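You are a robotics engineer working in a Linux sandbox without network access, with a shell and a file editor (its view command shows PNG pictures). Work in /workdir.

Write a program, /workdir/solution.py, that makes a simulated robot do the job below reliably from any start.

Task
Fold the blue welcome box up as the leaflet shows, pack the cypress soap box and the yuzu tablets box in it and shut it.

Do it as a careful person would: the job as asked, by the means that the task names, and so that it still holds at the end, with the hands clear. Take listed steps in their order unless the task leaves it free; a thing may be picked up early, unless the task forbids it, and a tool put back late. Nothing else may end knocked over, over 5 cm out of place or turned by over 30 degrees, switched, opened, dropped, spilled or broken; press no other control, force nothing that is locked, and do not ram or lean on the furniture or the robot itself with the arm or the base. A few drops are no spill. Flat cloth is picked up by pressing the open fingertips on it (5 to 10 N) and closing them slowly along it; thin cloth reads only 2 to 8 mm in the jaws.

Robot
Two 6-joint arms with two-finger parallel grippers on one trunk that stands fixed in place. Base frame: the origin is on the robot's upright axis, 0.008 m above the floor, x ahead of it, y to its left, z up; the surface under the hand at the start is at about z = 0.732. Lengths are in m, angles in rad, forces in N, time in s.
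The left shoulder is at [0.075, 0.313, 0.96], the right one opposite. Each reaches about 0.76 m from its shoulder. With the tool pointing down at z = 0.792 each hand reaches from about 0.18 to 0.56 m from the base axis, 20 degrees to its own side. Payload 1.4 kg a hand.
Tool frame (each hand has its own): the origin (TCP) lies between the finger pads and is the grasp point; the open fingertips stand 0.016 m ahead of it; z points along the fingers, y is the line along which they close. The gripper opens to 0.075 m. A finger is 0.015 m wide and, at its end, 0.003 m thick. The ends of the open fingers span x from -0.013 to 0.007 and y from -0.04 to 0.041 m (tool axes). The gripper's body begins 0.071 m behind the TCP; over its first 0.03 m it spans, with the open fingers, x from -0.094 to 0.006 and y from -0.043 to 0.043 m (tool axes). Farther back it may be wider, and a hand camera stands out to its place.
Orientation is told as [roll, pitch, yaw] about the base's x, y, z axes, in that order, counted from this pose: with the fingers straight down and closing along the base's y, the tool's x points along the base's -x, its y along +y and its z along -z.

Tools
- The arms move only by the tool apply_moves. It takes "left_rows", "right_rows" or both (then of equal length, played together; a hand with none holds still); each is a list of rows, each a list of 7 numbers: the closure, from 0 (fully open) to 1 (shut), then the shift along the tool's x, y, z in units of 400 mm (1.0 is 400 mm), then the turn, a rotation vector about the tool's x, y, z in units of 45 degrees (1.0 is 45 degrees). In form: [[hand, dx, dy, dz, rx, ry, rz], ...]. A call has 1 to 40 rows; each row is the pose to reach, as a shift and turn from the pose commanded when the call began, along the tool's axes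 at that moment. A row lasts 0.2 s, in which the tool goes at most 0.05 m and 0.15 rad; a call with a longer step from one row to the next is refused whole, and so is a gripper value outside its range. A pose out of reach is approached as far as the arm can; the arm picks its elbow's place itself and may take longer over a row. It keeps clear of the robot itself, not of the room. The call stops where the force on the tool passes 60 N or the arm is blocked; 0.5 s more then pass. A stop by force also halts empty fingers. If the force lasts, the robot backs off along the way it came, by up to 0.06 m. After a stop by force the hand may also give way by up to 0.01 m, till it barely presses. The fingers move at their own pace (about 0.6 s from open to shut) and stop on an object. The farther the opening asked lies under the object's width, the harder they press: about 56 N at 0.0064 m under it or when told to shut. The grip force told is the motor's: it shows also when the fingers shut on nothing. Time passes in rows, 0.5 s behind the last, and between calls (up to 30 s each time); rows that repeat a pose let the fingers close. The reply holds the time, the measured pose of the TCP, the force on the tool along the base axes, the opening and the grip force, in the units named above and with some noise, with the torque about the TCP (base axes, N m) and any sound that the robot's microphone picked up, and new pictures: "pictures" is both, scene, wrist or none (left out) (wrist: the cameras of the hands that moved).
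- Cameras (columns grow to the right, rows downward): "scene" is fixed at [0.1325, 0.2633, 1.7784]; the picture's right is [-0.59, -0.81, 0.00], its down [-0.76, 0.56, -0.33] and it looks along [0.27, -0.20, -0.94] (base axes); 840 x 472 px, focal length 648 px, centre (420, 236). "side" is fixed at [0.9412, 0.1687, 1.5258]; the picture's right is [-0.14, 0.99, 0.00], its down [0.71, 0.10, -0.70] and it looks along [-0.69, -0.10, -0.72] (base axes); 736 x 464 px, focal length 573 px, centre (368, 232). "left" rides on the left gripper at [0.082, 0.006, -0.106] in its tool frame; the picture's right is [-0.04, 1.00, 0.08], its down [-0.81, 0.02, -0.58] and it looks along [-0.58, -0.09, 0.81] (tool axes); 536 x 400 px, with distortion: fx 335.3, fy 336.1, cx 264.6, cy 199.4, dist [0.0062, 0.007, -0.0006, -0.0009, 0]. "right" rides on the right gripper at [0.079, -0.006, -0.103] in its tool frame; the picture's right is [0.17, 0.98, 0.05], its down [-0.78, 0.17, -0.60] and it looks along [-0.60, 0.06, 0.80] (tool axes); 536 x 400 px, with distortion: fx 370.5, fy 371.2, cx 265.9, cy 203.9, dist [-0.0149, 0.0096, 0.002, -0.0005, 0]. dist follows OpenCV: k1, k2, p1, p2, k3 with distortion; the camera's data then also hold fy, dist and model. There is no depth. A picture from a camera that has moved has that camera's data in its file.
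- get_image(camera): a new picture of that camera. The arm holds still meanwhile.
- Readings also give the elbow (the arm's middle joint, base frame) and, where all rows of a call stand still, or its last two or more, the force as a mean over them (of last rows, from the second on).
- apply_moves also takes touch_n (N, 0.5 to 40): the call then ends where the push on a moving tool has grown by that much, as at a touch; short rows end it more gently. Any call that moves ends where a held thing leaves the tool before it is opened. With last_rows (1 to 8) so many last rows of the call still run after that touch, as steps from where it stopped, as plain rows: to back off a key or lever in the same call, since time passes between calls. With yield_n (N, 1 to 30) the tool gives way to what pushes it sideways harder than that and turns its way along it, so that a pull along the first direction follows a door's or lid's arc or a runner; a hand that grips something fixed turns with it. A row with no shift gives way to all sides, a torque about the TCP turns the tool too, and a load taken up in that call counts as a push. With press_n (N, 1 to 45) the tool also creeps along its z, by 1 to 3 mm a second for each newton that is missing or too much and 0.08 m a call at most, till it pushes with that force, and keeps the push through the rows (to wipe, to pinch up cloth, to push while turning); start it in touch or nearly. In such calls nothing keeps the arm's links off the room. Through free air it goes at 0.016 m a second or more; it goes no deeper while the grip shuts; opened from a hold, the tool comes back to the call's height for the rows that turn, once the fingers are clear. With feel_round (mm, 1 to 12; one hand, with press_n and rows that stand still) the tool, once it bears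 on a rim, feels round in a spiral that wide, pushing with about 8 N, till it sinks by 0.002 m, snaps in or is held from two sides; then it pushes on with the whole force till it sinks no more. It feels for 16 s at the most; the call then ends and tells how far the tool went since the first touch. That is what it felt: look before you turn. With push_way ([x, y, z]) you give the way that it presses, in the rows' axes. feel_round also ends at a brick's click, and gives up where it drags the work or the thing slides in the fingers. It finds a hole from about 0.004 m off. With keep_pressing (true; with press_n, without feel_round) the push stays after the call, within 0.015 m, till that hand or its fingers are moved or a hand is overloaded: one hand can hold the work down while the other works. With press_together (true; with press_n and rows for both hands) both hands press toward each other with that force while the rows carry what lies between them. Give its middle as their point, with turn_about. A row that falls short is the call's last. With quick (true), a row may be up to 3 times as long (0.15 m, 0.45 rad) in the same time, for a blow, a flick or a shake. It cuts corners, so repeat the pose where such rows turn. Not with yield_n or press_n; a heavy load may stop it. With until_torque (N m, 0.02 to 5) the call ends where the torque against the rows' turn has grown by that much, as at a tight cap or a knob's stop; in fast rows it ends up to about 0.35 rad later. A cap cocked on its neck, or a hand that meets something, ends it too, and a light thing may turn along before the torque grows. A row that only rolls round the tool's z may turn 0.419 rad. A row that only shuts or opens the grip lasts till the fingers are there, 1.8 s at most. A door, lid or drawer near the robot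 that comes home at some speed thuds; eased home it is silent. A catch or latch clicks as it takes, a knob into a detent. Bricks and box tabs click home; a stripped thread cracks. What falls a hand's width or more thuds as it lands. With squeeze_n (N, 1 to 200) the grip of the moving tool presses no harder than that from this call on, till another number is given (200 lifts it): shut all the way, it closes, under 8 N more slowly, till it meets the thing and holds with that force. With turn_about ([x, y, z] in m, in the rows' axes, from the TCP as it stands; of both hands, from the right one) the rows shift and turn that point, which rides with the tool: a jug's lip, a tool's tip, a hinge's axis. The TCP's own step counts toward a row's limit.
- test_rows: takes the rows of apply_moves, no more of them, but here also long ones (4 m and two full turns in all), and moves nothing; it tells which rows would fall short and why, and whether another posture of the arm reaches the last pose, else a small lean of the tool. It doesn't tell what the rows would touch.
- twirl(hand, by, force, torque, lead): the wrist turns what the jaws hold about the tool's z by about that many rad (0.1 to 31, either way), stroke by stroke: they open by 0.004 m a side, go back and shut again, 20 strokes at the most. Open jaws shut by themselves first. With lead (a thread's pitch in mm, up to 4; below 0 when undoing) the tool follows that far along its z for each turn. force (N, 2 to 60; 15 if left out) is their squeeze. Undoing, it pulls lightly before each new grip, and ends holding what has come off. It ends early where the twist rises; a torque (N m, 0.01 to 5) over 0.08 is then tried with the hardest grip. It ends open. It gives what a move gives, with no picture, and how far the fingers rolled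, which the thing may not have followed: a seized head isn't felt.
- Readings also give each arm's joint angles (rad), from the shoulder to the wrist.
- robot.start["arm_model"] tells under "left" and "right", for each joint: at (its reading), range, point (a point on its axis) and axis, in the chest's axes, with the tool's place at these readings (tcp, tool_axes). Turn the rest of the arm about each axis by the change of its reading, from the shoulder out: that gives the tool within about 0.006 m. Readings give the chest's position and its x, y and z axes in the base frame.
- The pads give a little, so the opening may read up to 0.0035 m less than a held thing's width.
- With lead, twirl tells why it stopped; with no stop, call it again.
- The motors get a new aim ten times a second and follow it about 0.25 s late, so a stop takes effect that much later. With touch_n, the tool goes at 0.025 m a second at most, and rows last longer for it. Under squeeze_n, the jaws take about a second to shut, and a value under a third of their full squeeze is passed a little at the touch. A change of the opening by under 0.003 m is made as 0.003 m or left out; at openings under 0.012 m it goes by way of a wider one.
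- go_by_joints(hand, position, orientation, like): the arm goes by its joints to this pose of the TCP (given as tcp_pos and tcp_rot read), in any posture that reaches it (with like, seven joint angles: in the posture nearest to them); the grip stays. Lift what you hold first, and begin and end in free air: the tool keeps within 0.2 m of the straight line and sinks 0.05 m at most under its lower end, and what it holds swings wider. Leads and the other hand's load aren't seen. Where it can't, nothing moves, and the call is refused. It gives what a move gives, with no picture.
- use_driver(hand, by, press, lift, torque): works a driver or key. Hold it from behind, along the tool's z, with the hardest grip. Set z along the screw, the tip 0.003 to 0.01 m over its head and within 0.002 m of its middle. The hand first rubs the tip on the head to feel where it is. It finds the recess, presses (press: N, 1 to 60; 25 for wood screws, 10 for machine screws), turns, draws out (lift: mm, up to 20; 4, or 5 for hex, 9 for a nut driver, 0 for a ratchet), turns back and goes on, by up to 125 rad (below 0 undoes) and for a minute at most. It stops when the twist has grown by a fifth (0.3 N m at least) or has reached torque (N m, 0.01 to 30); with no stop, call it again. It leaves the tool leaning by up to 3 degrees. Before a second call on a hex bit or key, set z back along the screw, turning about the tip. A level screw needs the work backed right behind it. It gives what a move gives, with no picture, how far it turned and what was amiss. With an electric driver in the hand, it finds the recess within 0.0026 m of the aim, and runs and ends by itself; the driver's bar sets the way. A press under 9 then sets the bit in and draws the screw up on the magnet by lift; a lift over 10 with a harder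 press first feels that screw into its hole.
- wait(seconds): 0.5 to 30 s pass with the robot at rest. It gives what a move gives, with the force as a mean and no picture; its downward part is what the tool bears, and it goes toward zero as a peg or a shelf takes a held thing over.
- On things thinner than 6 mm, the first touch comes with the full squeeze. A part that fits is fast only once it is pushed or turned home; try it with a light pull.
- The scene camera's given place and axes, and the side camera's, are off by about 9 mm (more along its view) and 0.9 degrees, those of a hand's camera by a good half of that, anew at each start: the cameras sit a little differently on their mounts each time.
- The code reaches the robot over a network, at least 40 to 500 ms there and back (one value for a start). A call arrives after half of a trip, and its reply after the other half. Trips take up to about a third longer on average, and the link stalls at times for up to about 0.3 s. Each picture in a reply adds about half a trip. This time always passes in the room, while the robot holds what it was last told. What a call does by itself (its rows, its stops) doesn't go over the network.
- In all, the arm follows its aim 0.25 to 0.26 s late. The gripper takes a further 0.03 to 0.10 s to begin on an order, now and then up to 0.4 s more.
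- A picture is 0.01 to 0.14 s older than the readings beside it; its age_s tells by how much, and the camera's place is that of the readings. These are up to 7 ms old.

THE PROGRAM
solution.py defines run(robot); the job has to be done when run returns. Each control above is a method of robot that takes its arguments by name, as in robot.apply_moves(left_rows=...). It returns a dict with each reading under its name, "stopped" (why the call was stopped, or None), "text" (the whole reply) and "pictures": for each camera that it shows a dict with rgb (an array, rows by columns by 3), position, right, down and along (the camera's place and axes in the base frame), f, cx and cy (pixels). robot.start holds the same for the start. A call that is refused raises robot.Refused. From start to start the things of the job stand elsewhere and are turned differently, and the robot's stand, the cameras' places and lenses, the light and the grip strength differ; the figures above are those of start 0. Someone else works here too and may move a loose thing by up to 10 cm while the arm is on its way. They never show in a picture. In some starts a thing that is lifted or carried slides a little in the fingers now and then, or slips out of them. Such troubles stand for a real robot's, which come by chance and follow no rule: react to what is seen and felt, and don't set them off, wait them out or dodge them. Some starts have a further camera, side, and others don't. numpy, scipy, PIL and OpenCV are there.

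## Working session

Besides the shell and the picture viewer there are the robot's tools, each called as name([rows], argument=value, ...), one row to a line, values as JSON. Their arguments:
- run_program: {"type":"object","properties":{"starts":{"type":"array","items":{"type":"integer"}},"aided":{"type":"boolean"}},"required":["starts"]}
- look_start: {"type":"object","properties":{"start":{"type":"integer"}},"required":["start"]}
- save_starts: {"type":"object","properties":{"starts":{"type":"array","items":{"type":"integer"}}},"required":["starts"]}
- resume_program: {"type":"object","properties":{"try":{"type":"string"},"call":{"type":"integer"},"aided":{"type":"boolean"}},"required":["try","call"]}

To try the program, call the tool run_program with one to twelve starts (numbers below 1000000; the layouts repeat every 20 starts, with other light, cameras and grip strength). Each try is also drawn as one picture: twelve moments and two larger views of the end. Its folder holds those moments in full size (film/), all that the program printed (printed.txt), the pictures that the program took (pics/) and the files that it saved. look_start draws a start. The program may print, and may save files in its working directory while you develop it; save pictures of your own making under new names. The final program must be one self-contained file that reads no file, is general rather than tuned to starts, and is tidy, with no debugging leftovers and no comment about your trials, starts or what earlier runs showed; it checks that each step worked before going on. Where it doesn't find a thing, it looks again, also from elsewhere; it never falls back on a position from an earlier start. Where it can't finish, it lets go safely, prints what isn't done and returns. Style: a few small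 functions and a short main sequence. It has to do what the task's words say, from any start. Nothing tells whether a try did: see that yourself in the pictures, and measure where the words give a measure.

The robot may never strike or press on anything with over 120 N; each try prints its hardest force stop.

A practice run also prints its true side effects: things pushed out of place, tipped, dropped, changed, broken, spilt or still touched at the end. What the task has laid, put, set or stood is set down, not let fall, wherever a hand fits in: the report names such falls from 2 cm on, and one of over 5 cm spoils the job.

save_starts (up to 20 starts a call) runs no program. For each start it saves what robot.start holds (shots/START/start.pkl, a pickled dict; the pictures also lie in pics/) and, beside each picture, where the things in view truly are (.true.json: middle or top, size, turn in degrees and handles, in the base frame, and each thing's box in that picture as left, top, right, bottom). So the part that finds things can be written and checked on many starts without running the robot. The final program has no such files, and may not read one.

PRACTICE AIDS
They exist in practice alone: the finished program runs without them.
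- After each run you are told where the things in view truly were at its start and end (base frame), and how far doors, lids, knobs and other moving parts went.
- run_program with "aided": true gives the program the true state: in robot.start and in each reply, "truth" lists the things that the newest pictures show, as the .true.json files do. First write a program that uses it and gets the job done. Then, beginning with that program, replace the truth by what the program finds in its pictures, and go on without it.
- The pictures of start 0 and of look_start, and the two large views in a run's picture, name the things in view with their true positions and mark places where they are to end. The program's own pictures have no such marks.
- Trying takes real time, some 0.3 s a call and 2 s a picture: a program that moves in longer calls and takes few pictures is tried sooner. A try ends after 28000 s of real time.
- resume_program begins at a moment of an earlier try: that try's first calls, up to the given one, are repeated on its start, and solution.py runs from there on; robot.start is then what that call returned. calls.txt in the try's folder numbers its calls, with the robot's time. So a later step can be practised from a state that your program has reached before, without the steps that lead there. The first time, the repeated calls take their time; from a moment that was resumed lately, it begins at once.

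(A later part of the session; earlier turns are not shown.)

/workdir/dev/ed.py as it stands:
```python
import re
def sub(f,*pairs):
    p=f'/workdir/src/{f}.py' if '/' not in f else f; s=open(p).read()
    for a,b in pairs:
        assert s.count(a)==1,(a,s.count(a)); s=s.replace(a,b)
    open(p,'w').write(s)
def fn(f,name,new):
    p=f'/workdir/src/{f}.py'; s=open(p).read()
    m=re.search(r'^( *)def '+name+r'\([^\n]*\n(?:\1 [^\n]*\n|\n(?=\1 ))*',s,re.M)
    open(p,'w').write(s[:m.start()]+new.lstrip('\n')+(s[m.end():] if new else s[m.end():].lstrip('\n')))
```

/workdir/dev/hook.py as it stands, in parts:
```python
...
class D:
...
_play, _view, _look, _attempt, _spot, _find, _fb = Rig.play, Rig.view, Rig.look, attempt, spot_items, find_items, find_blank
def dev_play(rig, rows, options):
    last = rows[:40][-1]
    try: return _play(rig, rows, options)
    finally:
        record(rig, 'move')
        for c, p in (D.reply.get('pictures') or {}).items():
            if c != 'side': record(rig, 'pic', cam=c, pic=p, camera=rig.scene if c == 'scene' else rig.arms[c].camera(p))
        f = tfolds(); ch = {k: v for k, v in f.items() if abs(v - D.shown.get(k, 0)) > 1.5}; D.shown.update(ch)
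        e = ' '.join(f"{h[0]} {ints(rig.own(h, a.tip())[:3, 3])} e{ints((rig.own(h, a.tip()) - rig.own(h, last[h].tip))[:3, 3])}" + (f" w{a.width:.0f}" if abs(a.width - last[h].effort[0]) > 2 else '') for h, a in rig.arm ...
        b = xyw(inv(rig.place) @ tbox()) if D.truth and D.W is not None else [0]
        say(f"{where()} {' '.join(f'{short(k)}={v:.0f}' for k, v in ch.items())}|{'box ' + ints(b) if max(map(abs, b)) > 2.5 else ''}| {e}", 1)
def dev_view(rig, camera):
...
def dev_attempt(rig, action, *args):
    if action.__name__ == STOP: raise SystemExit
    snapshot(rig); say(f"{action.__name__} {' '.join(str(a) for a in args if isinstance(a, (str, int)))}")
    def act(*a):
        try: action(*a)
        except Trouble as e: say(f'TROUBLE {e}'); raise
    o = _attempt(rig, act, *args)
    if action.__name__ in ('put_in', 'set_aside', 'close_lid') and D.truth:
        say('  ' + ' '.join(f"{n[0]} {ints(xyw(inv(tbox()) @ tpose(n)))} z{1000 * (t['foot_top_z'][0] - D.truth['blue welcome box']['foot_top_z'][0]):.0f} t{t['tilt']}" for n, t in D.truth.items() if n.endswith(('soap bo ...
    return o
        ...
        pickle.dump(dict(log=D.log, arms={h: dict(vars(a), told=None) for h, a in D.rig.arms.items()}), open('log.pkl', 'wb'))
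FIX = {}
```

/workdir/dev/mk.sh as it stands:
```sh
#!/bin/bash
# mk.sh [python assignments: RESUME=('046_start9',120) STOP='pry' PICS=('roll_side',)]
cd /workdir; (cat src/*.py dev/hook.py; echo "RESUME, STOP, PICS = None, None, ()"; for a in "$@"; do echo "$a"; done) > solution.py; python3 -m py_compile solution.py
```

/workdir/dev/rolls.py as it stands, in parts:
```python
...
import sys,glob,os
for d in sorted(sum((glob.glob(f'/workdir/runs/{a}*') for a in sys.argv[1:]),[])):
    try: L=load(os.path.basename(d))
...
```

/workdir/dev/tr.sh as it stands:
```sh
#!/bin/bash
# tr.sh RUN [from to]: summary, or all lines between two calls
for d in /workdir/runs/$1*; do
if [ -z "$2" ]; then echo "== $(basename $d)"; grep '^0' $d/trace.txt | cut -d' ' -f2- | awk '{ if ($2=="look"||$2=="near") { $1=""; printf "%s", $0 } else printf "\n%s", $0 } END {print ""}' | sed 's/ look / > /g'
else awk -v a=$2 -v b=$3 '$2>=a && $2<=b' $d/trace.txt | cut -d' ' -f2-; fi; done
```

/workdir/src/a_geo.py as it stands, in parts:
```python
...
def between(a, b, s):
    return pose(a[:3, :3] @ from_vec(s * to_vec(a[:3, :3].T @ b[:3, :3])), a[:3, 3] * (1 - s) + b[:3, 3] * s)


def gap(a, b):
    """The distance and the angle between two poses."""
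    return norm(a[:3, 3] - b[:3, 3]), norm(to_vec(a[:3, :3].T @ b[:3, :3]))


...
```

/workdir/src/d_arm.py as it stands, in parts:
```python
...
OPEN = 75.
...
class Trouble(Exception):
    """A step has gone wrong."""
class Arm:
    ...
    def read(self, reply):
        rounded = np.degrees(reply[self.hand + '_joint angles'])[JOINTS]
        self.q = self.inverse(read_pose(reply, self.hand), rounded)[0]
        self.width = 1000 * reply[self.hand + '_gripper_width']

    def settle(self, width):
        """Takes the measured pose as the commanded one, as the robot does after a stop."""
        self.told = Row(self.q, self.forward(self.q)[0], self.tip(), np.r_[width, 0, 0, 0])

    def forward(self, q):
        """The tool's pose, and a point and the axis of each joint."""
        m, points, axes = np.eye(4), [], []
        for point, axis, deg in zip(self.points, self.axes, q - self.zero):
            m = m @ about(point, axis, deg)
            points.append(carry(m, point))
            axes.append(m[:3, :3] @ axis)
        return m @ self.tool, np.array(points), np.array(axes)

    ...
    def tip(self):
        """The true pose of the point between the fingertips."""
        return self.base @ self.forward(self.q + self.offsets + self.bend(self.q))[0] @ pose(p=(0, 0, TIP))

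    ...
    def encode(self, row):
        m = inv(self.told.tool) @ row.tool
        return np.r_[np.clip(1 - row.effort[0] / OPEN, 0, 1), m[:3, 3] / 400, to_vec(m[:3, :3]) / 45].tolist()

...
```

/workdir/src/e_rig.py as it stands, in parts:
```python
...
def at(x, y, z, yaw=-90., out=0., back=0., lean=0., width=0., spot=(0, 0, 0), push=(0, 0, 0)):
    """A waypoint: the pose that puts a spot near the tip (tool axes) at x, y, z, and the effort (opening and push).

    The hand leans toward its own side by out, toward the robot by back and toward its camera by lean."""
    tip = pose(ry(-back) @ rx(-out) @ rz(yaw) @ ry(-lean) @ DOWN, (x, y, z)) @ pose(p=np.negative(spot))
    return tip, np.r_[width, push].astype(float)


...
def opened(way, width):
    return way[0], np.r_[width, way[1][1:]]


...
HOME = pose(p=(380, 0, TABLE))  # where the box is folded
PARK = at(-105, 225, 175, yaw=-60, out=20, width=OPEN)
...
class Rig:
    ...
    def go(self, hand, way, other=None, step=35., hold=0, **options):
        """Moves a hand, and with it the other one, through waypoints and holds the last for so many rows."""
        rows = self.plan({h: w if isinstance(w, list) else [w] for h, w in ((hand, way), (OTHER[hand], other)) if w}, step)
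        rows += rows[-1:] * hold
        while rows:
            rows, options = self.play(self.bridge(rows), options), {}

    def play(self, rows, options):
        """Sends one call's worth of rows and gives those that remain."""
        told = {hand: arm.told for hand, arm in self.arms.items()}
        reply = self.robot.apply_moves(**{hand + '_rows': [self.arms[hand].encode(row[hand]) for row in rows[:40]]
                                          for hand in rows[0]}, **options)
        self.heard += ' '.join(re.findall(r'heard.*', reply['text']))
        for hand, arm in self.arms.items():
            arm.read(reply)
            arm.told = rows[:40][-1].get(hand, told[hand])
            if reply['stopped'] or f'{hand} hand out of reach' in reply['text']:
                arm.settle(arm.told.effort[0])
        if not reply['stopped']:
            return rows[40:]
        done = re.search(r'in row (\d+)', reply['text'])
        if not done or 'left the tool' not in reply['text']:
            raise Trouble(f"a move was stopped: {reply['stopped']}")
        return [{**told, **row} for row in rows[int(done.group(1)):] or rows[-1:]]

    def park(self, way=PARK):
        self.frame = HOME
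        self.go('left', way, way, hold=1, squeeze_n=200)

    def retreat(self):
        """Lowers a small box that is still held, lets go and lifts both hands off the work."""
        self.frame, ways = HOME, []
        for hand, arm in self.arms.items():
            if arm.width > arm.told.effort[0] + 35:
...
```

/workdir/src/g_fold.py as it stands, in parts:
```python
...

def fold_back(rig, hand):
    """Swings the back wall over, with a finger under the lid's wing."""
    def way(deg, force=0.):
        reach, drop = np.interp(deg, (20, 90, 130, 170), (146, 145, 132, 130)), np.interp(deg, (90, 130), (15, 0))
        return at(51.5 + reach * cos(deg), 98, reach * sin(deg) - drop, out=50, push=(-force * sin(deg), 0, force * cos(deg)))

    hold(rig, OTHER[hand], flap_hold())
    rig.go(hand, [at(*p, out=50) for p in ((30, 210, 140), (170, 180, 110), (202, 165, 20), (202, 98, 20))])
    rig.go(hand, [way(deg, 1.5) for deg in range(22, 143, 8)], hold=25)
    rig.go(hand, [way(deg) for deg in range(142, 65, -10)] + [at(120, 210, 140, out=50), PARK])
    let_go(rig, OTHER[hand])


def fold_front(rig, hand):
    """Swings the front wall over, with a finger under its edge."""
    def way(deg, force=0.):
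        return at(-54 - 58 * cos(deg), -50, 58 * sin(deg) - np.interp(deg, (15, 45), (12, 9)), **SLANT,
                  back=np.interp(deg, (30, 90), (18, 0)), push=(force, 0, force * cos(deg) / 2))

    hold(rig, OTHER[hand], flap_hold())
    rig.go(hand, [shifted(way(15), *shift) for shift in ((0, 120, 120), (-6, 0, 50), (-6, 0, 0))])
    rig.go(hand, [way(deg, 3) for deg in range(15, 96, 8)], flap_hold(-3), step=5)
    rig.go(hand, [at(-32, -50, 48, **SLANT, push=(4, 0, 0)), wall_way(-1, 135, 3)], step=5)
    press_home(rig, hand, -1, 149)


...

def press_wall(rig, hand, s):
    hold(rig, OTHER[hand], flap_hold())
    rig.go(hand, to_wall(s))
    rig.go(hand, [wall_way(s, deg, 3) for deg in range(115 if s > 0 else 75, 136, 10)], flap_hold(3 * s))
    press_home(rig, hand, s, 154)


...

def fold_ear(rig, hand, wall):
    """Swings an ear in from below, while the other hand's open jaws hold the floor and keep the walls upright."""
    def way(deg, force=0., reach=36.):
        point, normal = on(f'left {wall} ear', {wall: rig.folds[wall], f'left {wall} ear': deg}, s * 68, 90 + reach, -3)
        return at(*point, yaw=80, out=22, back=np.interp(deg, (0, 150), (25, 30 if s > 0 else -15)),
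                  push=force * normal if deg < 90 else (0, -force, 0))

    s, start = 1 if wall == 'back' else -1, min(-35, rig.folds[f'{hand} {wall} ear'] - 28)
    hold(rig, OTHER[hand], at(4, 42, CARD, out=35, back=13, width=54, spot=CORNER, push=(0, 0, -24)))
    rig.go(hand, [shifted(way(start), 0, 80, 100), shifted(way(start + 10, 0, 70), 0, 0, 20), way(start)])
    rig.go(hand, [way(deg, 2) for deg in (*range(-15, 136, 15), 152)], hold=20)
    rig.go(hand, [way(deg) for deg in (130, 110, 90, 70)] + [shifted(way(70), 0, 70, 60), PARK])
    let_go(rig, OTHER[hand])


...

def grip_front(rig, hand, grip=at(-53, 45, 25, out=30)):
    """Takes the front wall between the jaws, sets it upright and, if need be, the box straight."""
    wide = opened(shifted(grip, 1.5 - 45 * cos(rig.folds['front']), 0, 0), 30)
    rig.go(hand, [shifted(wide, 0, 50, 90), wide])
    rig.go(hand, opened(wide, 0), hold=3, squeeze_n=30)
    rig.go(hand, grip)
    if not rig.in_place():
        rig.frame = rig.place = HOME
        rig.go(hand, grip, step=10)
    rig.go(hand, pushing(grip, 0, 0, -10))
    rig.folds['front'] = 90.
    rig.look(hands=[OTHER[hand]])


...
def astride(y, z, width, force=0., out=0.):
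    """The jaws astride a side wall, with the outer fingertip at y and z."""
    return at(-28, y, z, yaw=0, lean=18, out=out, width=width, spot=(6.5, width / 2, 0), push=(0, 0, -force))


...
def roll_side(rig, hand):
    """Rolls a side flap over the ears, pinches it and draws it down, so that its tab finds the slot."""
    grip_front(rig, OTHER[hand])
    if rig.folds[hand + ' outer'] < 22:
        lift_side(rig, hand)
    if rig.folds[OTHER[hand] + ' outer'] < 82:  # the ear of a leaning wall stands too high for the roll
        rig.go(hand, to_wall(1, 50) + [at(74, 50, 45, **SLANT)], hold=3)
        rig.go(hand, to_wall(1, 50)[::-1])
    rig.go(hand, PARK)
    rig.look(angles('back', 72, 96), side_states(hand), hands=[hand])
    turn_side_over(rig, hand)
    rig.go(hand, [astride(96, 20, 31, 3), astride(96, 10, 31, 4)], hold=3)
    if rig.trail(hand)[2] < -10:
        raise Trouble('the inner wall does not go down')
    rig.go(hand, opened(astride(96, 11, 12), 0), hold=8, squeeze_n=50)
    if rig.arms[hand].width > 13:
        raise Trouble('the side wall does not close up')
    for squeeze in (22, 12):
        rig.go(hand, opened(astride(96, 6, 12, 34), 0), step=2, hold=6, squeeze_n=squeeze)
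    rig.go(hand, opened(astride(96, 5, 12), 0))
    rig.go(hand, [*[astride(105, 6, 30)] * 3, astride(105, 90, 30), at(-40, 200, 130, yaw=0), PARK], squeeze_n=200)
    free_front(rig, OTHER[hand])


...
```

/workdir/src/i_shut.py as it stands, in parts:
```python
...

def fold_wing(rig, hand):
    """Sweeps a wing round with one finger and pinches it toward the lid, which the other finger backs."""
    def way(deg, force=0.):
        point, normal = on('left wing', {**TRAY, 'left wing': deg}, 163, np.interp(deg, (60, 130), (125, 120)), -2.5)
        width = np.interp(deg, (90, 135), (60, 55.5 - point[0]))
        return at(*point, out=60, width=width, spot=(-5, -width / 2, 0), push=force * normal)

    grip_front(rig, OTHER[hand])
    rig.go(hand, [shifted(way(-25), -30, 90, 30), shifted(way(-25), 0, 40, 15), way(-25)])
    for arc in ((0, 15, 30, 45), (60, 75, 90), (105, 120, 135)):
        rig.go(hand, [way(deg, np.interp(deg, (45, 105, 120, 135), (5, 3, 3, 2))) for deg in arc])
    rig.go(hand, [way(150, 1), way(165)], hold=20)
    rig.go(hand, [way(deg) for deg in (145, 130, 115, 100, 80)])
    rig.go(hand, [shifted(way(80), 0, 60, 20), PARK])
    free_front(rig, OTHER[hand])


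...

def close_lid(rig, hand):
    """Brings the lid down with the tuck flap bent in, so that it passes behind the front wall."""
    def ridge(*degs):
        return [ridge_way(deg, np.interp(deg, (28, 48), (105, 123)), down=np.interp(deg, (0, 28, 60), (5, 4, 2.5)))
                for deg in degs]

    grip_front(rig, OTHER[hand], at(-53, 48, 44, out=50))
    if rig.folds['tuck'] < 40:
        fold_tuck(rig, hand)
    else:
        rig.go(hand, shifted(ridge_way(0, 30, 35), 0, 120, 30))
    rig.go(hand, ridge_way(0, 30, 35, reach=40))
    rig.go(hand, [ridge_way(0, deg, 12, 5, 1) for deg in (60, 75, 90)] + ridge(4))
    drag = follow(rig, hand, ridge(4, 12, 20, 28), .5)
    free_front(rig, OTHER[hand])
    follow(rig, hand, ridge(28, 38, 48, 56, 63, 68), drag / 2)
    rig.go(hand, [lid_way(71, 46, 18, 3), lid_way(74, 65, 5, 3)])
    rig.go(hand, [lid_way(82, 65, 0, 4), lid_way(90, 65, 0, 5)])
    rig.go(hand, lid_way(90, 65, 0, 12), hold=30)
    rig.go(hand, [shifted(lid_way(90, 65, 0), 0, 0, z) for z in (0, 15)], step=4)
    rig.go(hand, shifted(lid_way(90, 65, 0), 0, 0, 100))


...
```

```bash
cd /workdir; cp solution.py /tmp/sol_keep.py; cat > solution.py <<'E'
import numpy as np
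def run(robot):
    def show(tag, r):
        print(tag, r['time'], r['left_tcp_pos'], r['right_tcp_pos'], r['stopped'], [l for l in r['text'].split('\n') if 'reach' in l or 'command' in l])
    row = lambda x, y, z: [0, x / 400, y / 400, z / 400, 0, 0, 0]
    show('start', robot.start)
    show('down', robot.apply_moves(right_rows=[row(0, 20 * i, 25 * i) for i in range(1, 7)] + [row(0, 120, 150)] * 2))
    for step, n in ((10, 20), (40, 6)):
        show('in', robot.apply_moves(right_rows=[row(step * i, 0, 0) for i in range(1, n + 1)], left_rows=[row(-100 / n * i * (1 if step == 10 else -1), 0, 0) for i in range(1, n + 1)]))
        show('out', robot.apply_moves(right_rows=[row(-45, 0, 0), row(-90, 0, 0), row(-90, 0, 0), row(-90, 0, 0)]))
E
```

```text
(no output)
```

run_program(starts=[0], aided=true)

```text
start 0: the program ran to its end; ended at 11 s after 5 calls; force stops 0; side effects: none; picture: runs/058_start0/film.png
truly, at the start (base frame, m): blue welcome box middle [0.265, -0.015, 0.734], turned -92.0 degrees; cypress soap box middle [0.455, -0.228, 0.741], turned -89.0 degrees; blue welcome box inside top [0.269, -0.015, 0.735], turned -92.0 degrees; yuzu tablets box middle [0.445, 0.401, 0.741], turned -53.0 degrees; blue welcome box right back ear middle [0.341, -0.13, 0.734], turned to 0.0 degrees (shut 90.0, open 0.0); blue welcome box right lid wing middle [0.422, -0.123, 0.734], turned to 0.0 degrees (shut 90.0, open 0.0); blue welcome box right outer wall middle [0.262, -0.138, 0.734], turned to -0.0 degrees (shut 90.0, open 0.0); blue welcome box right wall top middle [0.261, -0.17, 0.734], turned to -0.0 degrees (shut 90.0, open 0.0); blue welcome box right inner wall middle [0.26, -0.201, 0.734], turned to -0.0 degrees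 (shut 90.0, open 0.0); blue welcome box back wall middle [0.346, -0.017, 0.734], turned to -0.0 degrees (shut 90.0, open 0.0); blue welcome box lid middle [0.425, -0.02, 0.734], turned to -0.0 degrees (shut 90.0, open 0.0); blue welcome box right front ear middle [0.183, -0.125, 0.734], turned to -0.0 degrees (shut 90.0, open 0.0); blue welcome box tuck flap middle [0.5, -0.022, 0.734], turned to -0.0 degrees (shut 90.0, open 0.0); blue welcome box front wall middle [0.185, -0.013, 0.734], turned to 0.0 degrees (shut 90.0, open 0.0); blue pyjama top middle [0.569, 0.597, 0.766], its own corners (two of the hem, then the upper outer ends) [[0.597, 0.499, 0.735], [0.604, 0.591, 0.734], [0.644, 0.663, 0.736], [0.472, 0.566, 0.733]], the middle of its top edge [0.532, 0.693, 0.743], 23% lying open; blue welcome box left lid wing middle [0.428, 0.083, 0.734], turned to 0.0 degrees (shut 90.0, open 0.0)
truly, at the end (base frame, m): blue welcome box middle [0.265, -0.015, 0.734], turned -92.0 degrees; cypress soap box middle [0.455, -0.228, 0.741], turned -89.0 degrees; blue welcome box inside top [0.269, -0.015, 0.735], turned -92.0 degrees; yuzu tablets box middle [0.445, 0.401, 0.741], turned -53.0 degrees; blue welcome box front wall middle [0.185, -0.013, 0.734], turned to 0.0 degrees (shut 90.0, open 0.0); blue welcome box back wall middle [0.346, -0.017, 0.734], turned to -0.0 degrees (shut 90.0, open 0.0); blue welcome box right outer wall middle [0.262, -0.138, 0.734], turned to -0.0 degrees (shut 90.0, open 0.0); blue welcome box right front ear middle [0.183, -0.125, 0.734], turned to -0.0 degrees (shut 90.0, open 0.0); blue welcome box right back ear middle [0.341, -0.13, 0.734], turned to 0.0 degrees (shut 90.0, open 0.0); blue welcome box right wall top middle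 [0.261, -0.17, 0.734], turned to -0.0 degrees (shut 90.0, open 0.0); blue welcome box left outer wall middle [0.269, 0.107, 0.734], turned to -0.0 degrees (shut 90.0, open 0.0); blue welcome box left front ear middle [0.189, 0.099, 0.734], turned to -0.0 degrees (shut 90.0, open 0.0); blue welcome box left back ear middle [0.348, 0.095, 0.734], turned to 0.0 degrees (shut 90.0, open 0.0); blue welcome box lid middle [0.425, -0.02, 0.734], turned to -0.0 degrees (shut 90.0, open 0.0); blue welcome box right inner wall middle [0.26, -0.201, 0.734], turned to -0.0 degrees (shut 90.0, open 0.0); blue welcome box left wall top middle [0.27, 0.14, 0.734], turned to -0.0 degrees (shut 90.0, open 0.0)
truly, parts that move: blue welcome box right back ear turns from 90 (shut) to 0 (open) degrees: 0 at the start, 0 to 0 on the way, 0 at the end; blue welcome box right lid wing turns from 90 (shut) to 0 (open) degrees: 0 at the start, 0 to 0 on the way, 0 at the end; blue welcome box right outer wall turns from 90 (shut) to 0 (open) degrees: -0 at the start, -0 to -0 on the way, -0 at the end; blue welcome box right wall top turns from 90 (shut) to 0 (open) degrees: -0 at the start, -0 to -0 on the way, -0 at the end; blue welcome box right inner wall turns from 90 (shut) to 0 (open) degrees: -0 at the start, -0 to -0 on the way, -0 at the end; blue welcome box back wall turns from 90 (shut) to 0 (open) degrees: -0 at the start, -0 to -0 on the way, -0 at the end; blue welcome box lid turns from 90 (shut) to 0 (open) degrees: -0 at the start, -0 to -0 on the way, -0 at the end; blue welcome box right front ear turns from 90 (shut) to 0 (open) degrees: -0 at the start, -0 to -0 on the way, -0 at the end
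start 0.0 [0.3103, 0.5456, 0.9453] [0.3616, -0.1557, 0.9442] None []
down 2.2 [0.3103, 0.5457, 0.9453] [0.3608, -0.0354, 0.798] None []
in 6.8 [0.4093, 0.5471, 0.9454] [0.1707, -0.0367, 0.796] None ["right hand out of reach, approached as far as the arm can: row 20 (row 20: the arm would meet the robot's body; short by 0.011 m and 0.0 rad)"]
out 8.3 [0.4099, 0.5477, 0.9457] [0.2622, -0.038, 0.7945] None []
in 9.5 [0.3601, 0.5453, 0.9428] [0.171, -0.0364, 0.7943] None ["right hand out of reach, approached as far as the arm can: row 3 (row 3: the arm would meet the robot's body; short by 0.028 m and 0.0 rad)"]
out 10.9 [0.3601, 0.545, 0.9424] [0.2612, -0.0371, 0.7934] None []
```

```bash
cd /workdir
python3 - <<'E'
exec(open('dev/ed.py').read())
fn('e_rig','play','''    def play(self, rows, options):
        """Sends one call's worth of rows and gives those that remain."""
        told = {hand: arm.told for hand, arm in self.arms.items()}
        reply = self.robot.apply_moves(**{hand + '_rows': [self.arms[hand].encode(row[hand]) for row in rows[:40]]
                                          for hand in rows[0]}, **options)
        text, steps = reply['text'], [{**told, **row} for row in [told, *rows]]
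        ended = re.search(r'(?:in |\\()row (\\d+)', text)
        done = int(ended.group(1)) if ended else min(40, len(rows))
        self.heard += ' '.join(re.findall(r'heard.*', text))
        for hand, arm in self.arms.items():
            arm.read(reply)
            arm.told = steps[done][hand]
            short = re.search(hand + r' hand out of reach.*?short by ([\\d.]+) m and ([\\d.]+) rad', text)
            if reply['stopped']:
                arm.settle(arm.told.effort[0])
            elif short:
                arm.fall_short(steps[done - 1][hand], np.array(short.groups(), float) * (1000, 57.3))
        if reply['stopped'] and 'left the tool' in text:
            return steps[done + 1:] or steps[-1:]
        if reply['stopped'] or ended and any(gap(self.arms[h].told.tip, row.tip)[0] > 15 for h, row in rows[-1].items()):
            raise Trouble(f"a move has ended early ({reply['stopped'] or 'out of reach'})")
        return [] if ended else rows[40:]
''')
sub('d_arm',('''    def forward(self, q):''','''    def fall_short(self, before, miss):
        """Takes the last row back toward the one before, by the distance and the angle that the robot has refused."""
        s = min(1, np.dot(miss, (1, 2)) / (np.dot(gap(before.tool, self.told.tool), (1, 2)) + 1e-6))
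        q = self.told.q * (1 - s) + before.q * s
        self.told = self.told._replace(q=q, tool=self.forward(q)[0], tip=between(self.told.tip, before.tip, s))

    def forward(self, q):'''))
fn('e_rig','park','''    def park(self, way=PARK):
        self.frame = HOME
        self.go('left', way, way, hold=1, squeeze_n=200)
        for hand, arm in self.arms.items():
            if np.greater(gap(arm.told.tip, arm.tip()), (9, 4)).any():
                arm.settle(OPEN)
                self.go(hand, way, hold=1)
''')
sub('/workdir/dev/hook.py',("    o = _attempt(rig, act, *args)\n","    o = _attempt(rig, act, *args)\n    if ONCE: raise SystemExit\n"),("FIX = {}","FIX, ONCE, FINE = {}, False, ()"),
("""else ''}| {e}", 1)""","""else ''}| {e}" + ''.join(f' {f[k] if k in f else D.reply[k]:.1f}' for k in FINE), 1)"""))
sub('g_fold',('''    rig.go(hand, opened(astride(96, 11, 12), 0), hold=8, squeeze_n=50)
    if rig.arms[hand].width > 13:
        raise Trouble('the side wall does not close up')
    for squeeze in (22, 12):
        rig.go(hand, opened(astride(96, 6, 12, 34), 0), step=2, hold=6, squeeze_n=squeeze)
''','''    for squeeze in (8, 12, 18, 25, 12, 8, 5, 3, 2):
        rig.go(hand, opened(astride(96, 9, 12, 12), 0), step=2, hold=6, squeeze_n=squeeze)
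'''))
E
grep -h "left the tool" runs/05*/trace.txt | cut -c1-200 | head -3
dev/mk.sh "RESUME=('055_start1',212)" ONCE=1 "FINE=('back','right outer','right top','right inner','right_grasp_force')"; grep -c fall_short solution.py
```

```text
1 428 ! follow+4 stopped in row 2 (right hand): the held thing left the tool; the commanded pose is now the measured one
2
```

resume_program(try="055_start1", call=212, aided=true)

```text
start 1: the program ran to its end; ended at 623 s after 36 calls; force stops 0; side effects: none; picture: runs/059_start1/film.png
truly, at the start (base frame, m): blue welcome box middle [0.379, -0.088, 0.733], turned -105.0 degrees; cypress soap box middle [0.518, -0.433, 0.742], turned 79.0 degrees; blue welcome box inside top [0.382, -0.089, 0.735], turned -105.0 degrees; yuzu tablets box middle [0.606, 0.207, 0.741], turned -7.0 degrees; blue welcome box right inner wall middle [0.33, -0.267, 0.733], turned to -0.0 degrees (shut 90.0, open 0.0); blue welcome box right wall top middle [0.338, -0.237, 0.733], turned to -0.0 degrees (shut 90.0, open 0.0); blue pyjama top middle [0.74, 0.499, 0.766], its own corners (two of the hem, then the upper outer ends) [[0.758, 0.399, 0.735], [0.774, 0.49, 0.733], [0.821, 0.557, 0.736], [0.641, 0.479, 0.733]], the middle of its top edge [0.713, 0.599, 0.743], 23% lying open; blue welcome box left inner wall middle [0.427, 0.092, 0.733], turned to -0.0 degrees (shut 90.0, open 0.0); blue welcome box right outer wall middle [0.346, -0.206, 0.733], turned to -0.0 degrees (shut 90.0, open 0.0); blue welcome box right back ear middle [0.425, -0.217, 0.733], turned to 0.0 degrees (shut 90.0, open 0.0)
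truly, at the end (base frame, m): blue welcome box middle [0.375, 0.011, 0.733], turned -92.0 degrees; cypress soap box middle [0.518, -0.433, 0.742], turned 79.0 degrees; blue welcome box inside top [0.379, 0.011, 0.735], turned -92.0 degrees; yuzu tablets box middle [0.606, 0.207, 0.741], turned -7.0 degrees; blue welcome box right wall top middle [0.373, -0.079, 0.792], turned to 76.6 degrees (shut 90.0, open 0.0); blue welcome box left inner wall middle [0.381, 0.197, 0.734], turned to 0.0 degrees (shut 90.0, open 0.0); blue welcome box left front ear middle [0.349, 0.104, 0.761], turned to 83.6 degrees (shut 90.0, open 0.0); blue welcome box right lid wing middle [0.435, -0.094, 0.841], turned to 0.0 degrees (shut 90.0, open 0.0); blue welcome box left lid wing middle [0.441, 0.112, 0.841], turned to 1.3 degrees (shut 90.0, open 0.0); blue welcome box left wall top middle [0.38, 0.166, 0.734], turned to -0.0 degrees (shut 90.0, open 0.0); blue welcome box right front ear middle [0.344, -0.078, 0.761], turned to 89.5 degrees (shut 90.0, open 0.0); blue welcome box right outer wall middle [0.373, -0.082, 0.763], turned to 89.7 degrees (shut 90.0, open 0.0); blue welcome box left outer wall middle [0.379, 0.133, 0.734], turned to 0.5 degrees (shut 90.0, open 0.0); blue welcome box right inner wall middle [0.373, -0.075, 0.765], turned to 102.5 degrees (shut 90.0, open 0.0); blue welcome box left back ear middle [0.411, 0.102, 0.764], turned to 84.7 degrees (shut 90.0, open 0.0); blue welcome box right back ear middle [0.405, -0.08, 0.764], turned to 89.4 degrees (shut 90.0, open 0.0)
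truly, parts that move: blue welcome box right inner wall turns from 90 (shut) to 0 (open) degrees: -0 at the start, -0 to 104 on the way, 102.5 at the end; blue welcome box right wall top turns from 90 (shut) to 0 (open) degrees: -0 at the start, -0.5 to 91.8 on the way, 76.6 at the end; blue welcome box left inner wall turns from 90 (shut) to 0 (open) degrees: -0 at the start, -0 to -0 on the way, 0 at the end; blue welcome box right outer wall turns from 90 (shut) to 0 (open) degrees: -0 at the start, -0 to 90.4 on the way, 89.7 at the end; blue welcome box right back ear turns from 90 (shut) to 0 (open) degrees: 0 at the start, 0 to 90.5 on the way, 89.4 at the end; blue welcome box right front ear turns from 90 (shut) to 0 (open) degrees: 87.1 at the start, 87.1 to 89.9 on the way, 89.5 at the end; blue welcome box left front ear turns from 90 (shut) to 0 (open) degrees: 86.1 at the start, 83.6 to 86.1 on the way, 83.6 at the end; blue welcome box left wall top turns from 90 (shut) to 0 (open) degrees: 0 at the start, 0 to 0 on the way, -0 at the end
STOP 167 s
```

```bash
cd /workdir; dev/tr.sh 059 229 250
```

```text
229 turn_side_over+3 || r -17,203,15 e0,2,0 83.9 30.0 1.3 1.3 36.0
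230 turn_side_over+4 rfe=89 rbe=89 ro=88 rt=5 ri=4|| r -17,128,98 e0,-2,1 83.6 88.1 5.1 4.1 0.1
231 turn_side_over+5 floor=2 front=92 ro=90 rt=66 ri=22|| r -21,86,68 e3,3,3 83.6 90.4 65.7 22.1 0.0
232 turn_side_over+6 rt=67 ri=52|| r -19,90,50 e5,4,5 83.6 90.1 67.3 52.0 0.0
233 turn_side_over+7 floor=0 front=90 ro=88 rt=90 ri=49|| r -19,81,37 e4,4,0 83.5 88.0 89.7 49.1 0.3
234 roll_side+11 rt=92 ri=65|| r -21,80,13 e1,-1,1 84.0 89.5 91.8 65.2 0.8
235 roll_side+15 rt=82 ri=85|| r -22,86,7 e-1,-4,-4 w22 84.0 88.9 82.1 85.3 5.3
236 roll_side+15 rt=79 ri=90|| r -23,86,7 e-1,-4,-4 w20 84.0 89.3 78.8 89.9 7.9
237 roll_side+15 ro=90 rt=76 ri=104|| r -23,91,7 e-1,1,-5 w9 83.9 89.8 76.3 104.0 21.6
238 roll_side+15 || r -23,91,6 e-1,1,-5 w9 83.9 89.8 76.3 104.0 22.1
239 roll_side+15 || r -23,91,6 e-1,1,-5 w9 83.9 89.9 76.3 104.0 21.3
240 roll_side+15 || r -23,91,6 e-1,1,-5 w9 83.9 89.9 76.3 104.0 21.6
241 roll_side+15 || r -23,91,6 e-1,1,-5 w9 83.9 89.9 76.3 104.0 21.4
242 roll_side+15 || r -23,91,6 e-1,1,-5 w9 83.9 89.9 76.3 104.0 22.3
243 roll_side+15 || r -23,91,6 e-1,1,-5 w9 83.9 89.9 76.4 104.0 22.3
244 roll_side+16 || r -22,90,7 e0,0,0 w9 83.9 90.1 76.5 103.9 21.8
245 roll_side+17 || r -103,226,175 e2,1,0 83.9 90.1 76.6 102.5 0.1
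246 free_front+2 || l -52,46,26 e-2,1,1 w2 83.9 90.1 76.6 102.5 0.1
247 free_front+3 lfe=84|box -6,11,-2| l -107,227,172 e-2,2,-3 83.9 89.7 76.6 102.5 0.0
248 park+2 |box -6,11,-2| l -107,227,174 e-2,2,-1 r -105,226,175 e0,1,0 83.9 89.7 76.6 102.5 0.0
248 STOP
```

```bash
cd /workdir
python3 - <<'E'
exec(open('dev/ed.py').read())
sub('g_fold',('''    for squeeze in (8, 12, 18, 25, 12, 8, 5, 3, 2):
        rig.go(hand, opened(astride(96, 9, 12, 12), 0), step=2, hold=6, squeeze_n=squeeze)
    rig.go(hand, opened(astride(96, 5, 12), 0))
''','''    rig.go(hand, opened(astride(96, 15, 12), 0), hold=8, squeeze_n=50)
    if rig.arms[hand].width > 13:
        raise Trouble('the side wall does not close up')
    rig.go(hand, astride(97, 15, 14), hold=2)
    rig.go(hand, opened(astride(96, 15, 12), 0), hold=4, squeeze_n=10)
    rig.go(hand, opened(astride(96, 6, 12, 18), 0), step=2, hold=6)
    rig.go(hand, opened(astride(96, 6, 12), 0))
'''),("[astride(96, 20, 31, 3), astride(96, 10, 31, 4)]","[astride(96, 24, 31, 3), astride(96, 14, 31, 4)]"),
("grip=at(-53, 45, 25, out=30)","grip=at(-53, 45, 25, out=30, back=2)"))
E
dev/mk.sh "RESUME=('055_start1',212)" "STOP='put_in'" "FINE=('front','back','right top','left top','right_grasp_force')"; grep -c "97, 15, 14" solution.py
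```

```text
1
```

resume_program(try="055_start1", call=212, aided=true)

```text
start 1: the program ran to its end; ended at 739 s after 85 calls; force stops 0; side effects: none; picture: runs/060_start1/film.png
truly, at the start (base frame, m): blue welcome box middle [0.379, -0.088, 0.733], turned -105.0 degrees; cypress soap box middle [0.518, -0.433, 0.742], turned 79.0 degrees; blue welcome box inside top [0.382, -0.089, 0.735], turned -105.0 degrees; yuzu tablets box middle [0.606, 0.207, 0.741], turned -7.0 degrees; blue welcome box right inner wall middle [0.33, -0.267, 0.733], turned to -0.0 degrees (shut 90.0, open 0.0); blue welcome box right wall top middle [0.338, -0.237, 0.733], turned to -0.0 degrees (shut 90.0, open 0.0); blue pyjama top middle [0.74, 0.499, 0.766], its own corners (two of the hem, then the upper outer ends) [[0.758, 0.399, 0.735], [0.774, 0.49, 0.733], [0.821, 0.557, 0.736], [0.641, 0.479, 0.733]], the middle of its top edge [0.713, 0.599, 0.743], 23% lying open; blue welcome box left inner wall middle [0.427, 0.092, 0.733], turned to -0.0 degrees (shut 90.0, open 0.0); blue welcome box right outer wall middle [0.346, -0.206, 0.733], turned to -0.0 degrees (shut 90.0, open 0.0); blue welcome box right back ear middle [0.425, -0.217, 0.733], turned to 0.0 degrees (shut 90.0, open 0.0)
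truly, at the end (base frame, m): blue welcome box middle [0.372, -0.002, 0.733], turned -89.0 degrees; cypress soap box middle [0.518, -0.433, 0.742], turned 79.0 degrees; blue welcome box inside top [0.376, -0.002, 0.735], turned -89.0 degrees; yuzu tablets box middle [0.606, 0.207, 0.741], turned -7.0 degrees
truly, parts that move: blue welcome box right inner wall turns from 90 (shut) to 0 (open) degrees: -0 at the start, -0 to 110.1 on the way, 87 at the end; blue welcome box right wall top turns from 90 (shut) to 0 (open) degrees: -0 at the start, -0.5 to 96.5 on the way, 92.3 at the end; blue welcome box left inner wall turns from 90 (shut) to 0 (open) degrees: -0 at the start, -0 to 109.8 on the way, 86.4 at the end; blue welcome box right outer wall turns from 90 (shut) to 0 (open) degrees: -0 at the start, -0 to 90.4 on the way, 89.5 at the end; blue welcome box right back ear turns from 90 (shut) to 0 (open) degrees: 0 at the start, 0 to 90 on the way, 89.4 at the end; blue welcome box right front ear turns from 90 (shut) to 0 (open) degrees: 87.1 at the start, 87.1 to 90 on the way, 89.4 at the end; blue welcome box left front ear turns from 90 (shut) to 0 (open) degrees: 86.1 at the start, 85.3 to 90 on the way, 89.4 at the end; blue welcome box left wall top turns from 90 (shut) to 0 (open) degrees: 0 at the start, 0 to 99.6 on the way, 92.9 at the end
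STOP 400 s
```

```bash
cd /workdir; dev/tr.sh 060; grep "turn_side_over+[5-9]\|roll_side+[12][0-9]\|seat+[45]" runs/060*/trace.txt | cut -c3-150 | head -50
```

```text
== 060_start1

212 roll_side right > 375,-5,-1 e1,0,0 front88+0 back75+0 lfe86-0 lbe85-0 rfe87+2 rbe86-1 > 376,-1,-1 e0,0,0 back84+2 ro31-0 rt1+0 ri1+0
238 ! roll_side+19 heard: click > 373,8,-3 e1,0,0 back88+0 ro90+0 rt83+7 ri96-6
246 seat right > 373,8,-3 e1,0,0 ro90+0 rt92-2 ri87+3
253 roll_side left > 372,8,-3 e1,-1,0 > 371,6,-3 e0,-2,0 back88+0 lo33-0 lt1+0 li1+0
277 ! roll_side+19 heard: click > 366,-6,0 e0,-1,0 lbe89-8 lo90+0 lt83+6 li96-7
285 seat left > 367,-5,0 e1,-1,0 lo90+0 lt93-3 li86+3
296   spot 1.27@505,-438 e0,-1,2 | 1.08@603,202 e-2,1,0 near c-18,1,17
297 STOP
231 turn_side_over+5 ro=90 rt=75 ri=12|| r -19,86,67 e4,3,2 89.2 83.6 75.1 -0.0 0.0
232 turn_side_over+6 rt=91 ri=22|| r -18,89,49 e6,2,5 88.3 83.7 91.4 -0.0 0.0
233 turn_side_over+7 rt=94 ri=38|| r -18,82,41 e6,5,4 88.3 84.5 94.3 -0.0 0.1
234 roll_side+11 rt=96 ri=57|| r -19,80,18 e2,-1,2 88.3 85.3 96.5 -0.0 0.6
235 roll_side+14 rt=70 ri=110|| r -19,90,19 e3,0,2 w9 88.3 85.0 70.0 -0.0 50.7
236 roll_side+17 ri=102|| r -19,88,19 e3,-2,2 88.3 84.7 71.1 -0.0 0.7
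237 roll_side+18 ri=110|| r -19,90,19 e3,0,2 w9 88.3 84.6 69.9 -0.0 11.8
238 ! roll_side+19 heard: click
238 roll_side+19 back=88 rt=83 ri=97|| r -20,91,15 e2,1,7 w9 88.3 87.8 83.2 -0.0 10.4
239 roll_side+20 || r -18,91,17 e4,1,9 w9 88.3 87.9 83.6 -0.0 10.5
240 roll_side+21 || r -104,226,176 e1,1,1 88.4 88.2 83.0 -0.0 0.0
247 seat+4 || r -9,88,72 e1,-1,2 88.4 88.4 83.0 -0.0 39.3
248 seat+5 rt=92 ri=87|| r -19,93,55 e-9,4,-6 88.5 88.4 92.3 -0.0 39.7
270 turn_side_over+5 lo=90 lt=78 li=12|| l -22,86,64 e2,4,-1 89.3 88.5 92.3 78.4 31.2
271 turn_side_over+6 lt=100 li=16|| l -21,90,46 e2,3,2 89.3 88.5 92.3 99.6 31.1
272 turn_side_over+7 li=33|box 0,3,0| l -21,81,39 e3,5,2 89.2 88.5 92.3 99.5 30.1
273 roll_side+11 li=55|box 0,3,0| l -22,81,17 e0,1,1 89.1 88.6 92.3 99.3 30.9
274 roll_side+14 lt=70 li=110|box 0,3,0| l -21,92,17 e0,2,0 w9 88.9 88.6 92.3 70.3 30.4
275 roll_side+17 |box 0,3,0| l -22,91,17 e0,1,0 88.9 88.6 92.3 69.7 30.5
276 roll_side+18 |box 0,3,0| l -22,92,17 e-1,2,0 w9 88.8 88.6 92.3 70.5 30.5
277 ! roll_side+19 heard: click
277 roll_side+19 lt=83 li=97|box 0,3,0| l -23,93,12 e-2,3,4 w9 88.7 89.0 92.3 83.1 31.0
278 roll_side+20 |box 0,3,0| l -21,93,15 e1,3,7 w9 88.7 89.1 92.3 83.8 30.7
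279 roll_side+21 |box 0,3,0| l -104,223,174 e1,-2,-1 88.8 89.2 92.3 83.3 30.8
286 seat+4 back=89|| l -9,90,72 e1,1,2 89.0 89.4 92.3 83.3 0.2
287 seat+5 lt=93 li=86|| l -18,96,55 e-8,7,-6 89.2 89.4 92.3 92.9 0.0
```

```bash
cd /workdir; python3 - <<'E'
exec(open('dev/ed.py').read())
sub('g_fold',('''    rig.go(hand, opened(astride(96, 15, 12), 0), hold=4, squeeze_n=10)
    rig.go(hand, opened(astride(96, 6, 12, 18), 0), step=2, hold=6)
    rig.go(hand, opened(astride(96, 6, 12), 0))
    rig.go(hand, [*[astride(105, 6, 30)] * 3,''','''    for squeeze in (9, 13, 18):  # the lightest grip that closes the wall can still slide down its outside
        if rig.arms[hand].width > 10.5:
            rig.go(hand, opened(astride(96, 15, 12), 0), hold=4, squeeze_n=squeeze)
    rig.go(hand, opened(astride(96, 8, 12, 28), 0), step=2, hold=8)
    rig.go(hand, opened(astride(96, 10, 12), 0))
    rig.go(hand, [*[astride(105, 10, 30)] * 3,'''))
E
cat > dev/sum.py <<'E'
# sum.py RUN..: one compact line per try, with anomalies only
import sys,glob,os,re
for d in sorted(sum((glob.glob(f'/workdir/runs/{a}*') for a in sys.argv[1:]),[]),key=lambda d:(d.split('_')[0],int(d.split('start')[1]))):
    if not os.path.exists(d+'/trace.txt'): print(os.path.basename(d),open(d+'/printed.txt').read()[-200:]); continue
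    L=[l.rstrip('\n').split(' ',2)[1:] for l in open(d+'/trace.txt') if l[0]=='0']; o=[]; last=None; key=None
    for n,s in L:
        w=s.split()
        if w[0] in('blank','near') or 'heard: click' in s: continue
        if w[0]=='cal': continue
        if w[0]=='spot':
            if min(map(float,re.findall(r'([\d.]+)@',s)))<.6: o.append(f'[{n} {s.strip()}]')
        elif w[0]=='look':
            m=key and re.search(r' '+key+r'(-?\d+)',s)
            if m: o[idx]=o[idx].split('=')[0]+'='+m.group(1)
            e=re.search(r' e(-?\d+),(-?\d+),(-?\d+)',s); bad=[x for x in re.findall(r'([a-z]+)(-?\d+)([+-]\d+)',s) if abs(int(x[2]))>(9 if x[0] not in('rt','ri','lt','li','tuck') else 40)]
            if e and max(abs(int(x)) for x in e.groups())>3 or bad: o.append(f"[{n}{e.group(0) if e else ''} {' '.join(''.join(b) for b in bad)}]")
        elif w[0] in('!','TROUBLE','FAILED','DONE','STOP','CRASH'): o.append(f'[{n} {s[:400 if w[0]=="CRASH" else 110]}]'.replace("the arm would meet the ",""))
        else:
            h=w[1][0] if len(w)>1 else ''
            key={'pry':'back' if h=='l' else 'front','fold_back':'back','fold_front':'front','press_wall':'back' if w[-1]=='1' else 'front','fold_ear':h+w[-1][0]+'e','roll_side':h+'t','seat':h+'t','fold_wing':h+'w','close_lid':'lid'}.get(w[0])
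            o.append((f'{n}:' if s==last else '')+w[0].replace('fold_','').replace('_side','').replace('_wall','')); idx=len(o)-1; last=s
    print(os.path.basename(d),' '.join(o))
E
python3 dev/sum.py 055_start3 060; dev/mk.sh; nproc; free -g | head -2
```

```text
055_start3 set_aside c slide pry=16 slide pry=17 back=77 slide front=85 press=82 180:press=82 196:press=84 ear=85 ear=89 ear=85 ear=88 roll=80 seat=91 roll=93 seat=93 put_in c put_in c wing=93 wing=91 close_lid c [441 DONE]
060_start1 roll=83 seat=92 roll=83 seat=93 [297 STOP]
2
               total        used        free      shared  buff/cache   available
Mem:               3           0           3           0           0           3
```

```bash
cd /workdir; sed -i "s/if w\[0\]=='cal': continue/if w[0] in('cal','c','y'): continue/" dev/sum.py; python3 dev/sum.py 055_start3
```

```text
055_start3 set_aside slide pry=16 slide pry=17 back=77 slide front=85 press=82 180:press=82 196:press=84 ear=85 ear=89 ear=85 ear=88 roll=80 seat=91 roll=93 seat=93 put_in put_in wing=93 wing=91 close_lid=91 [441 DONE]
```

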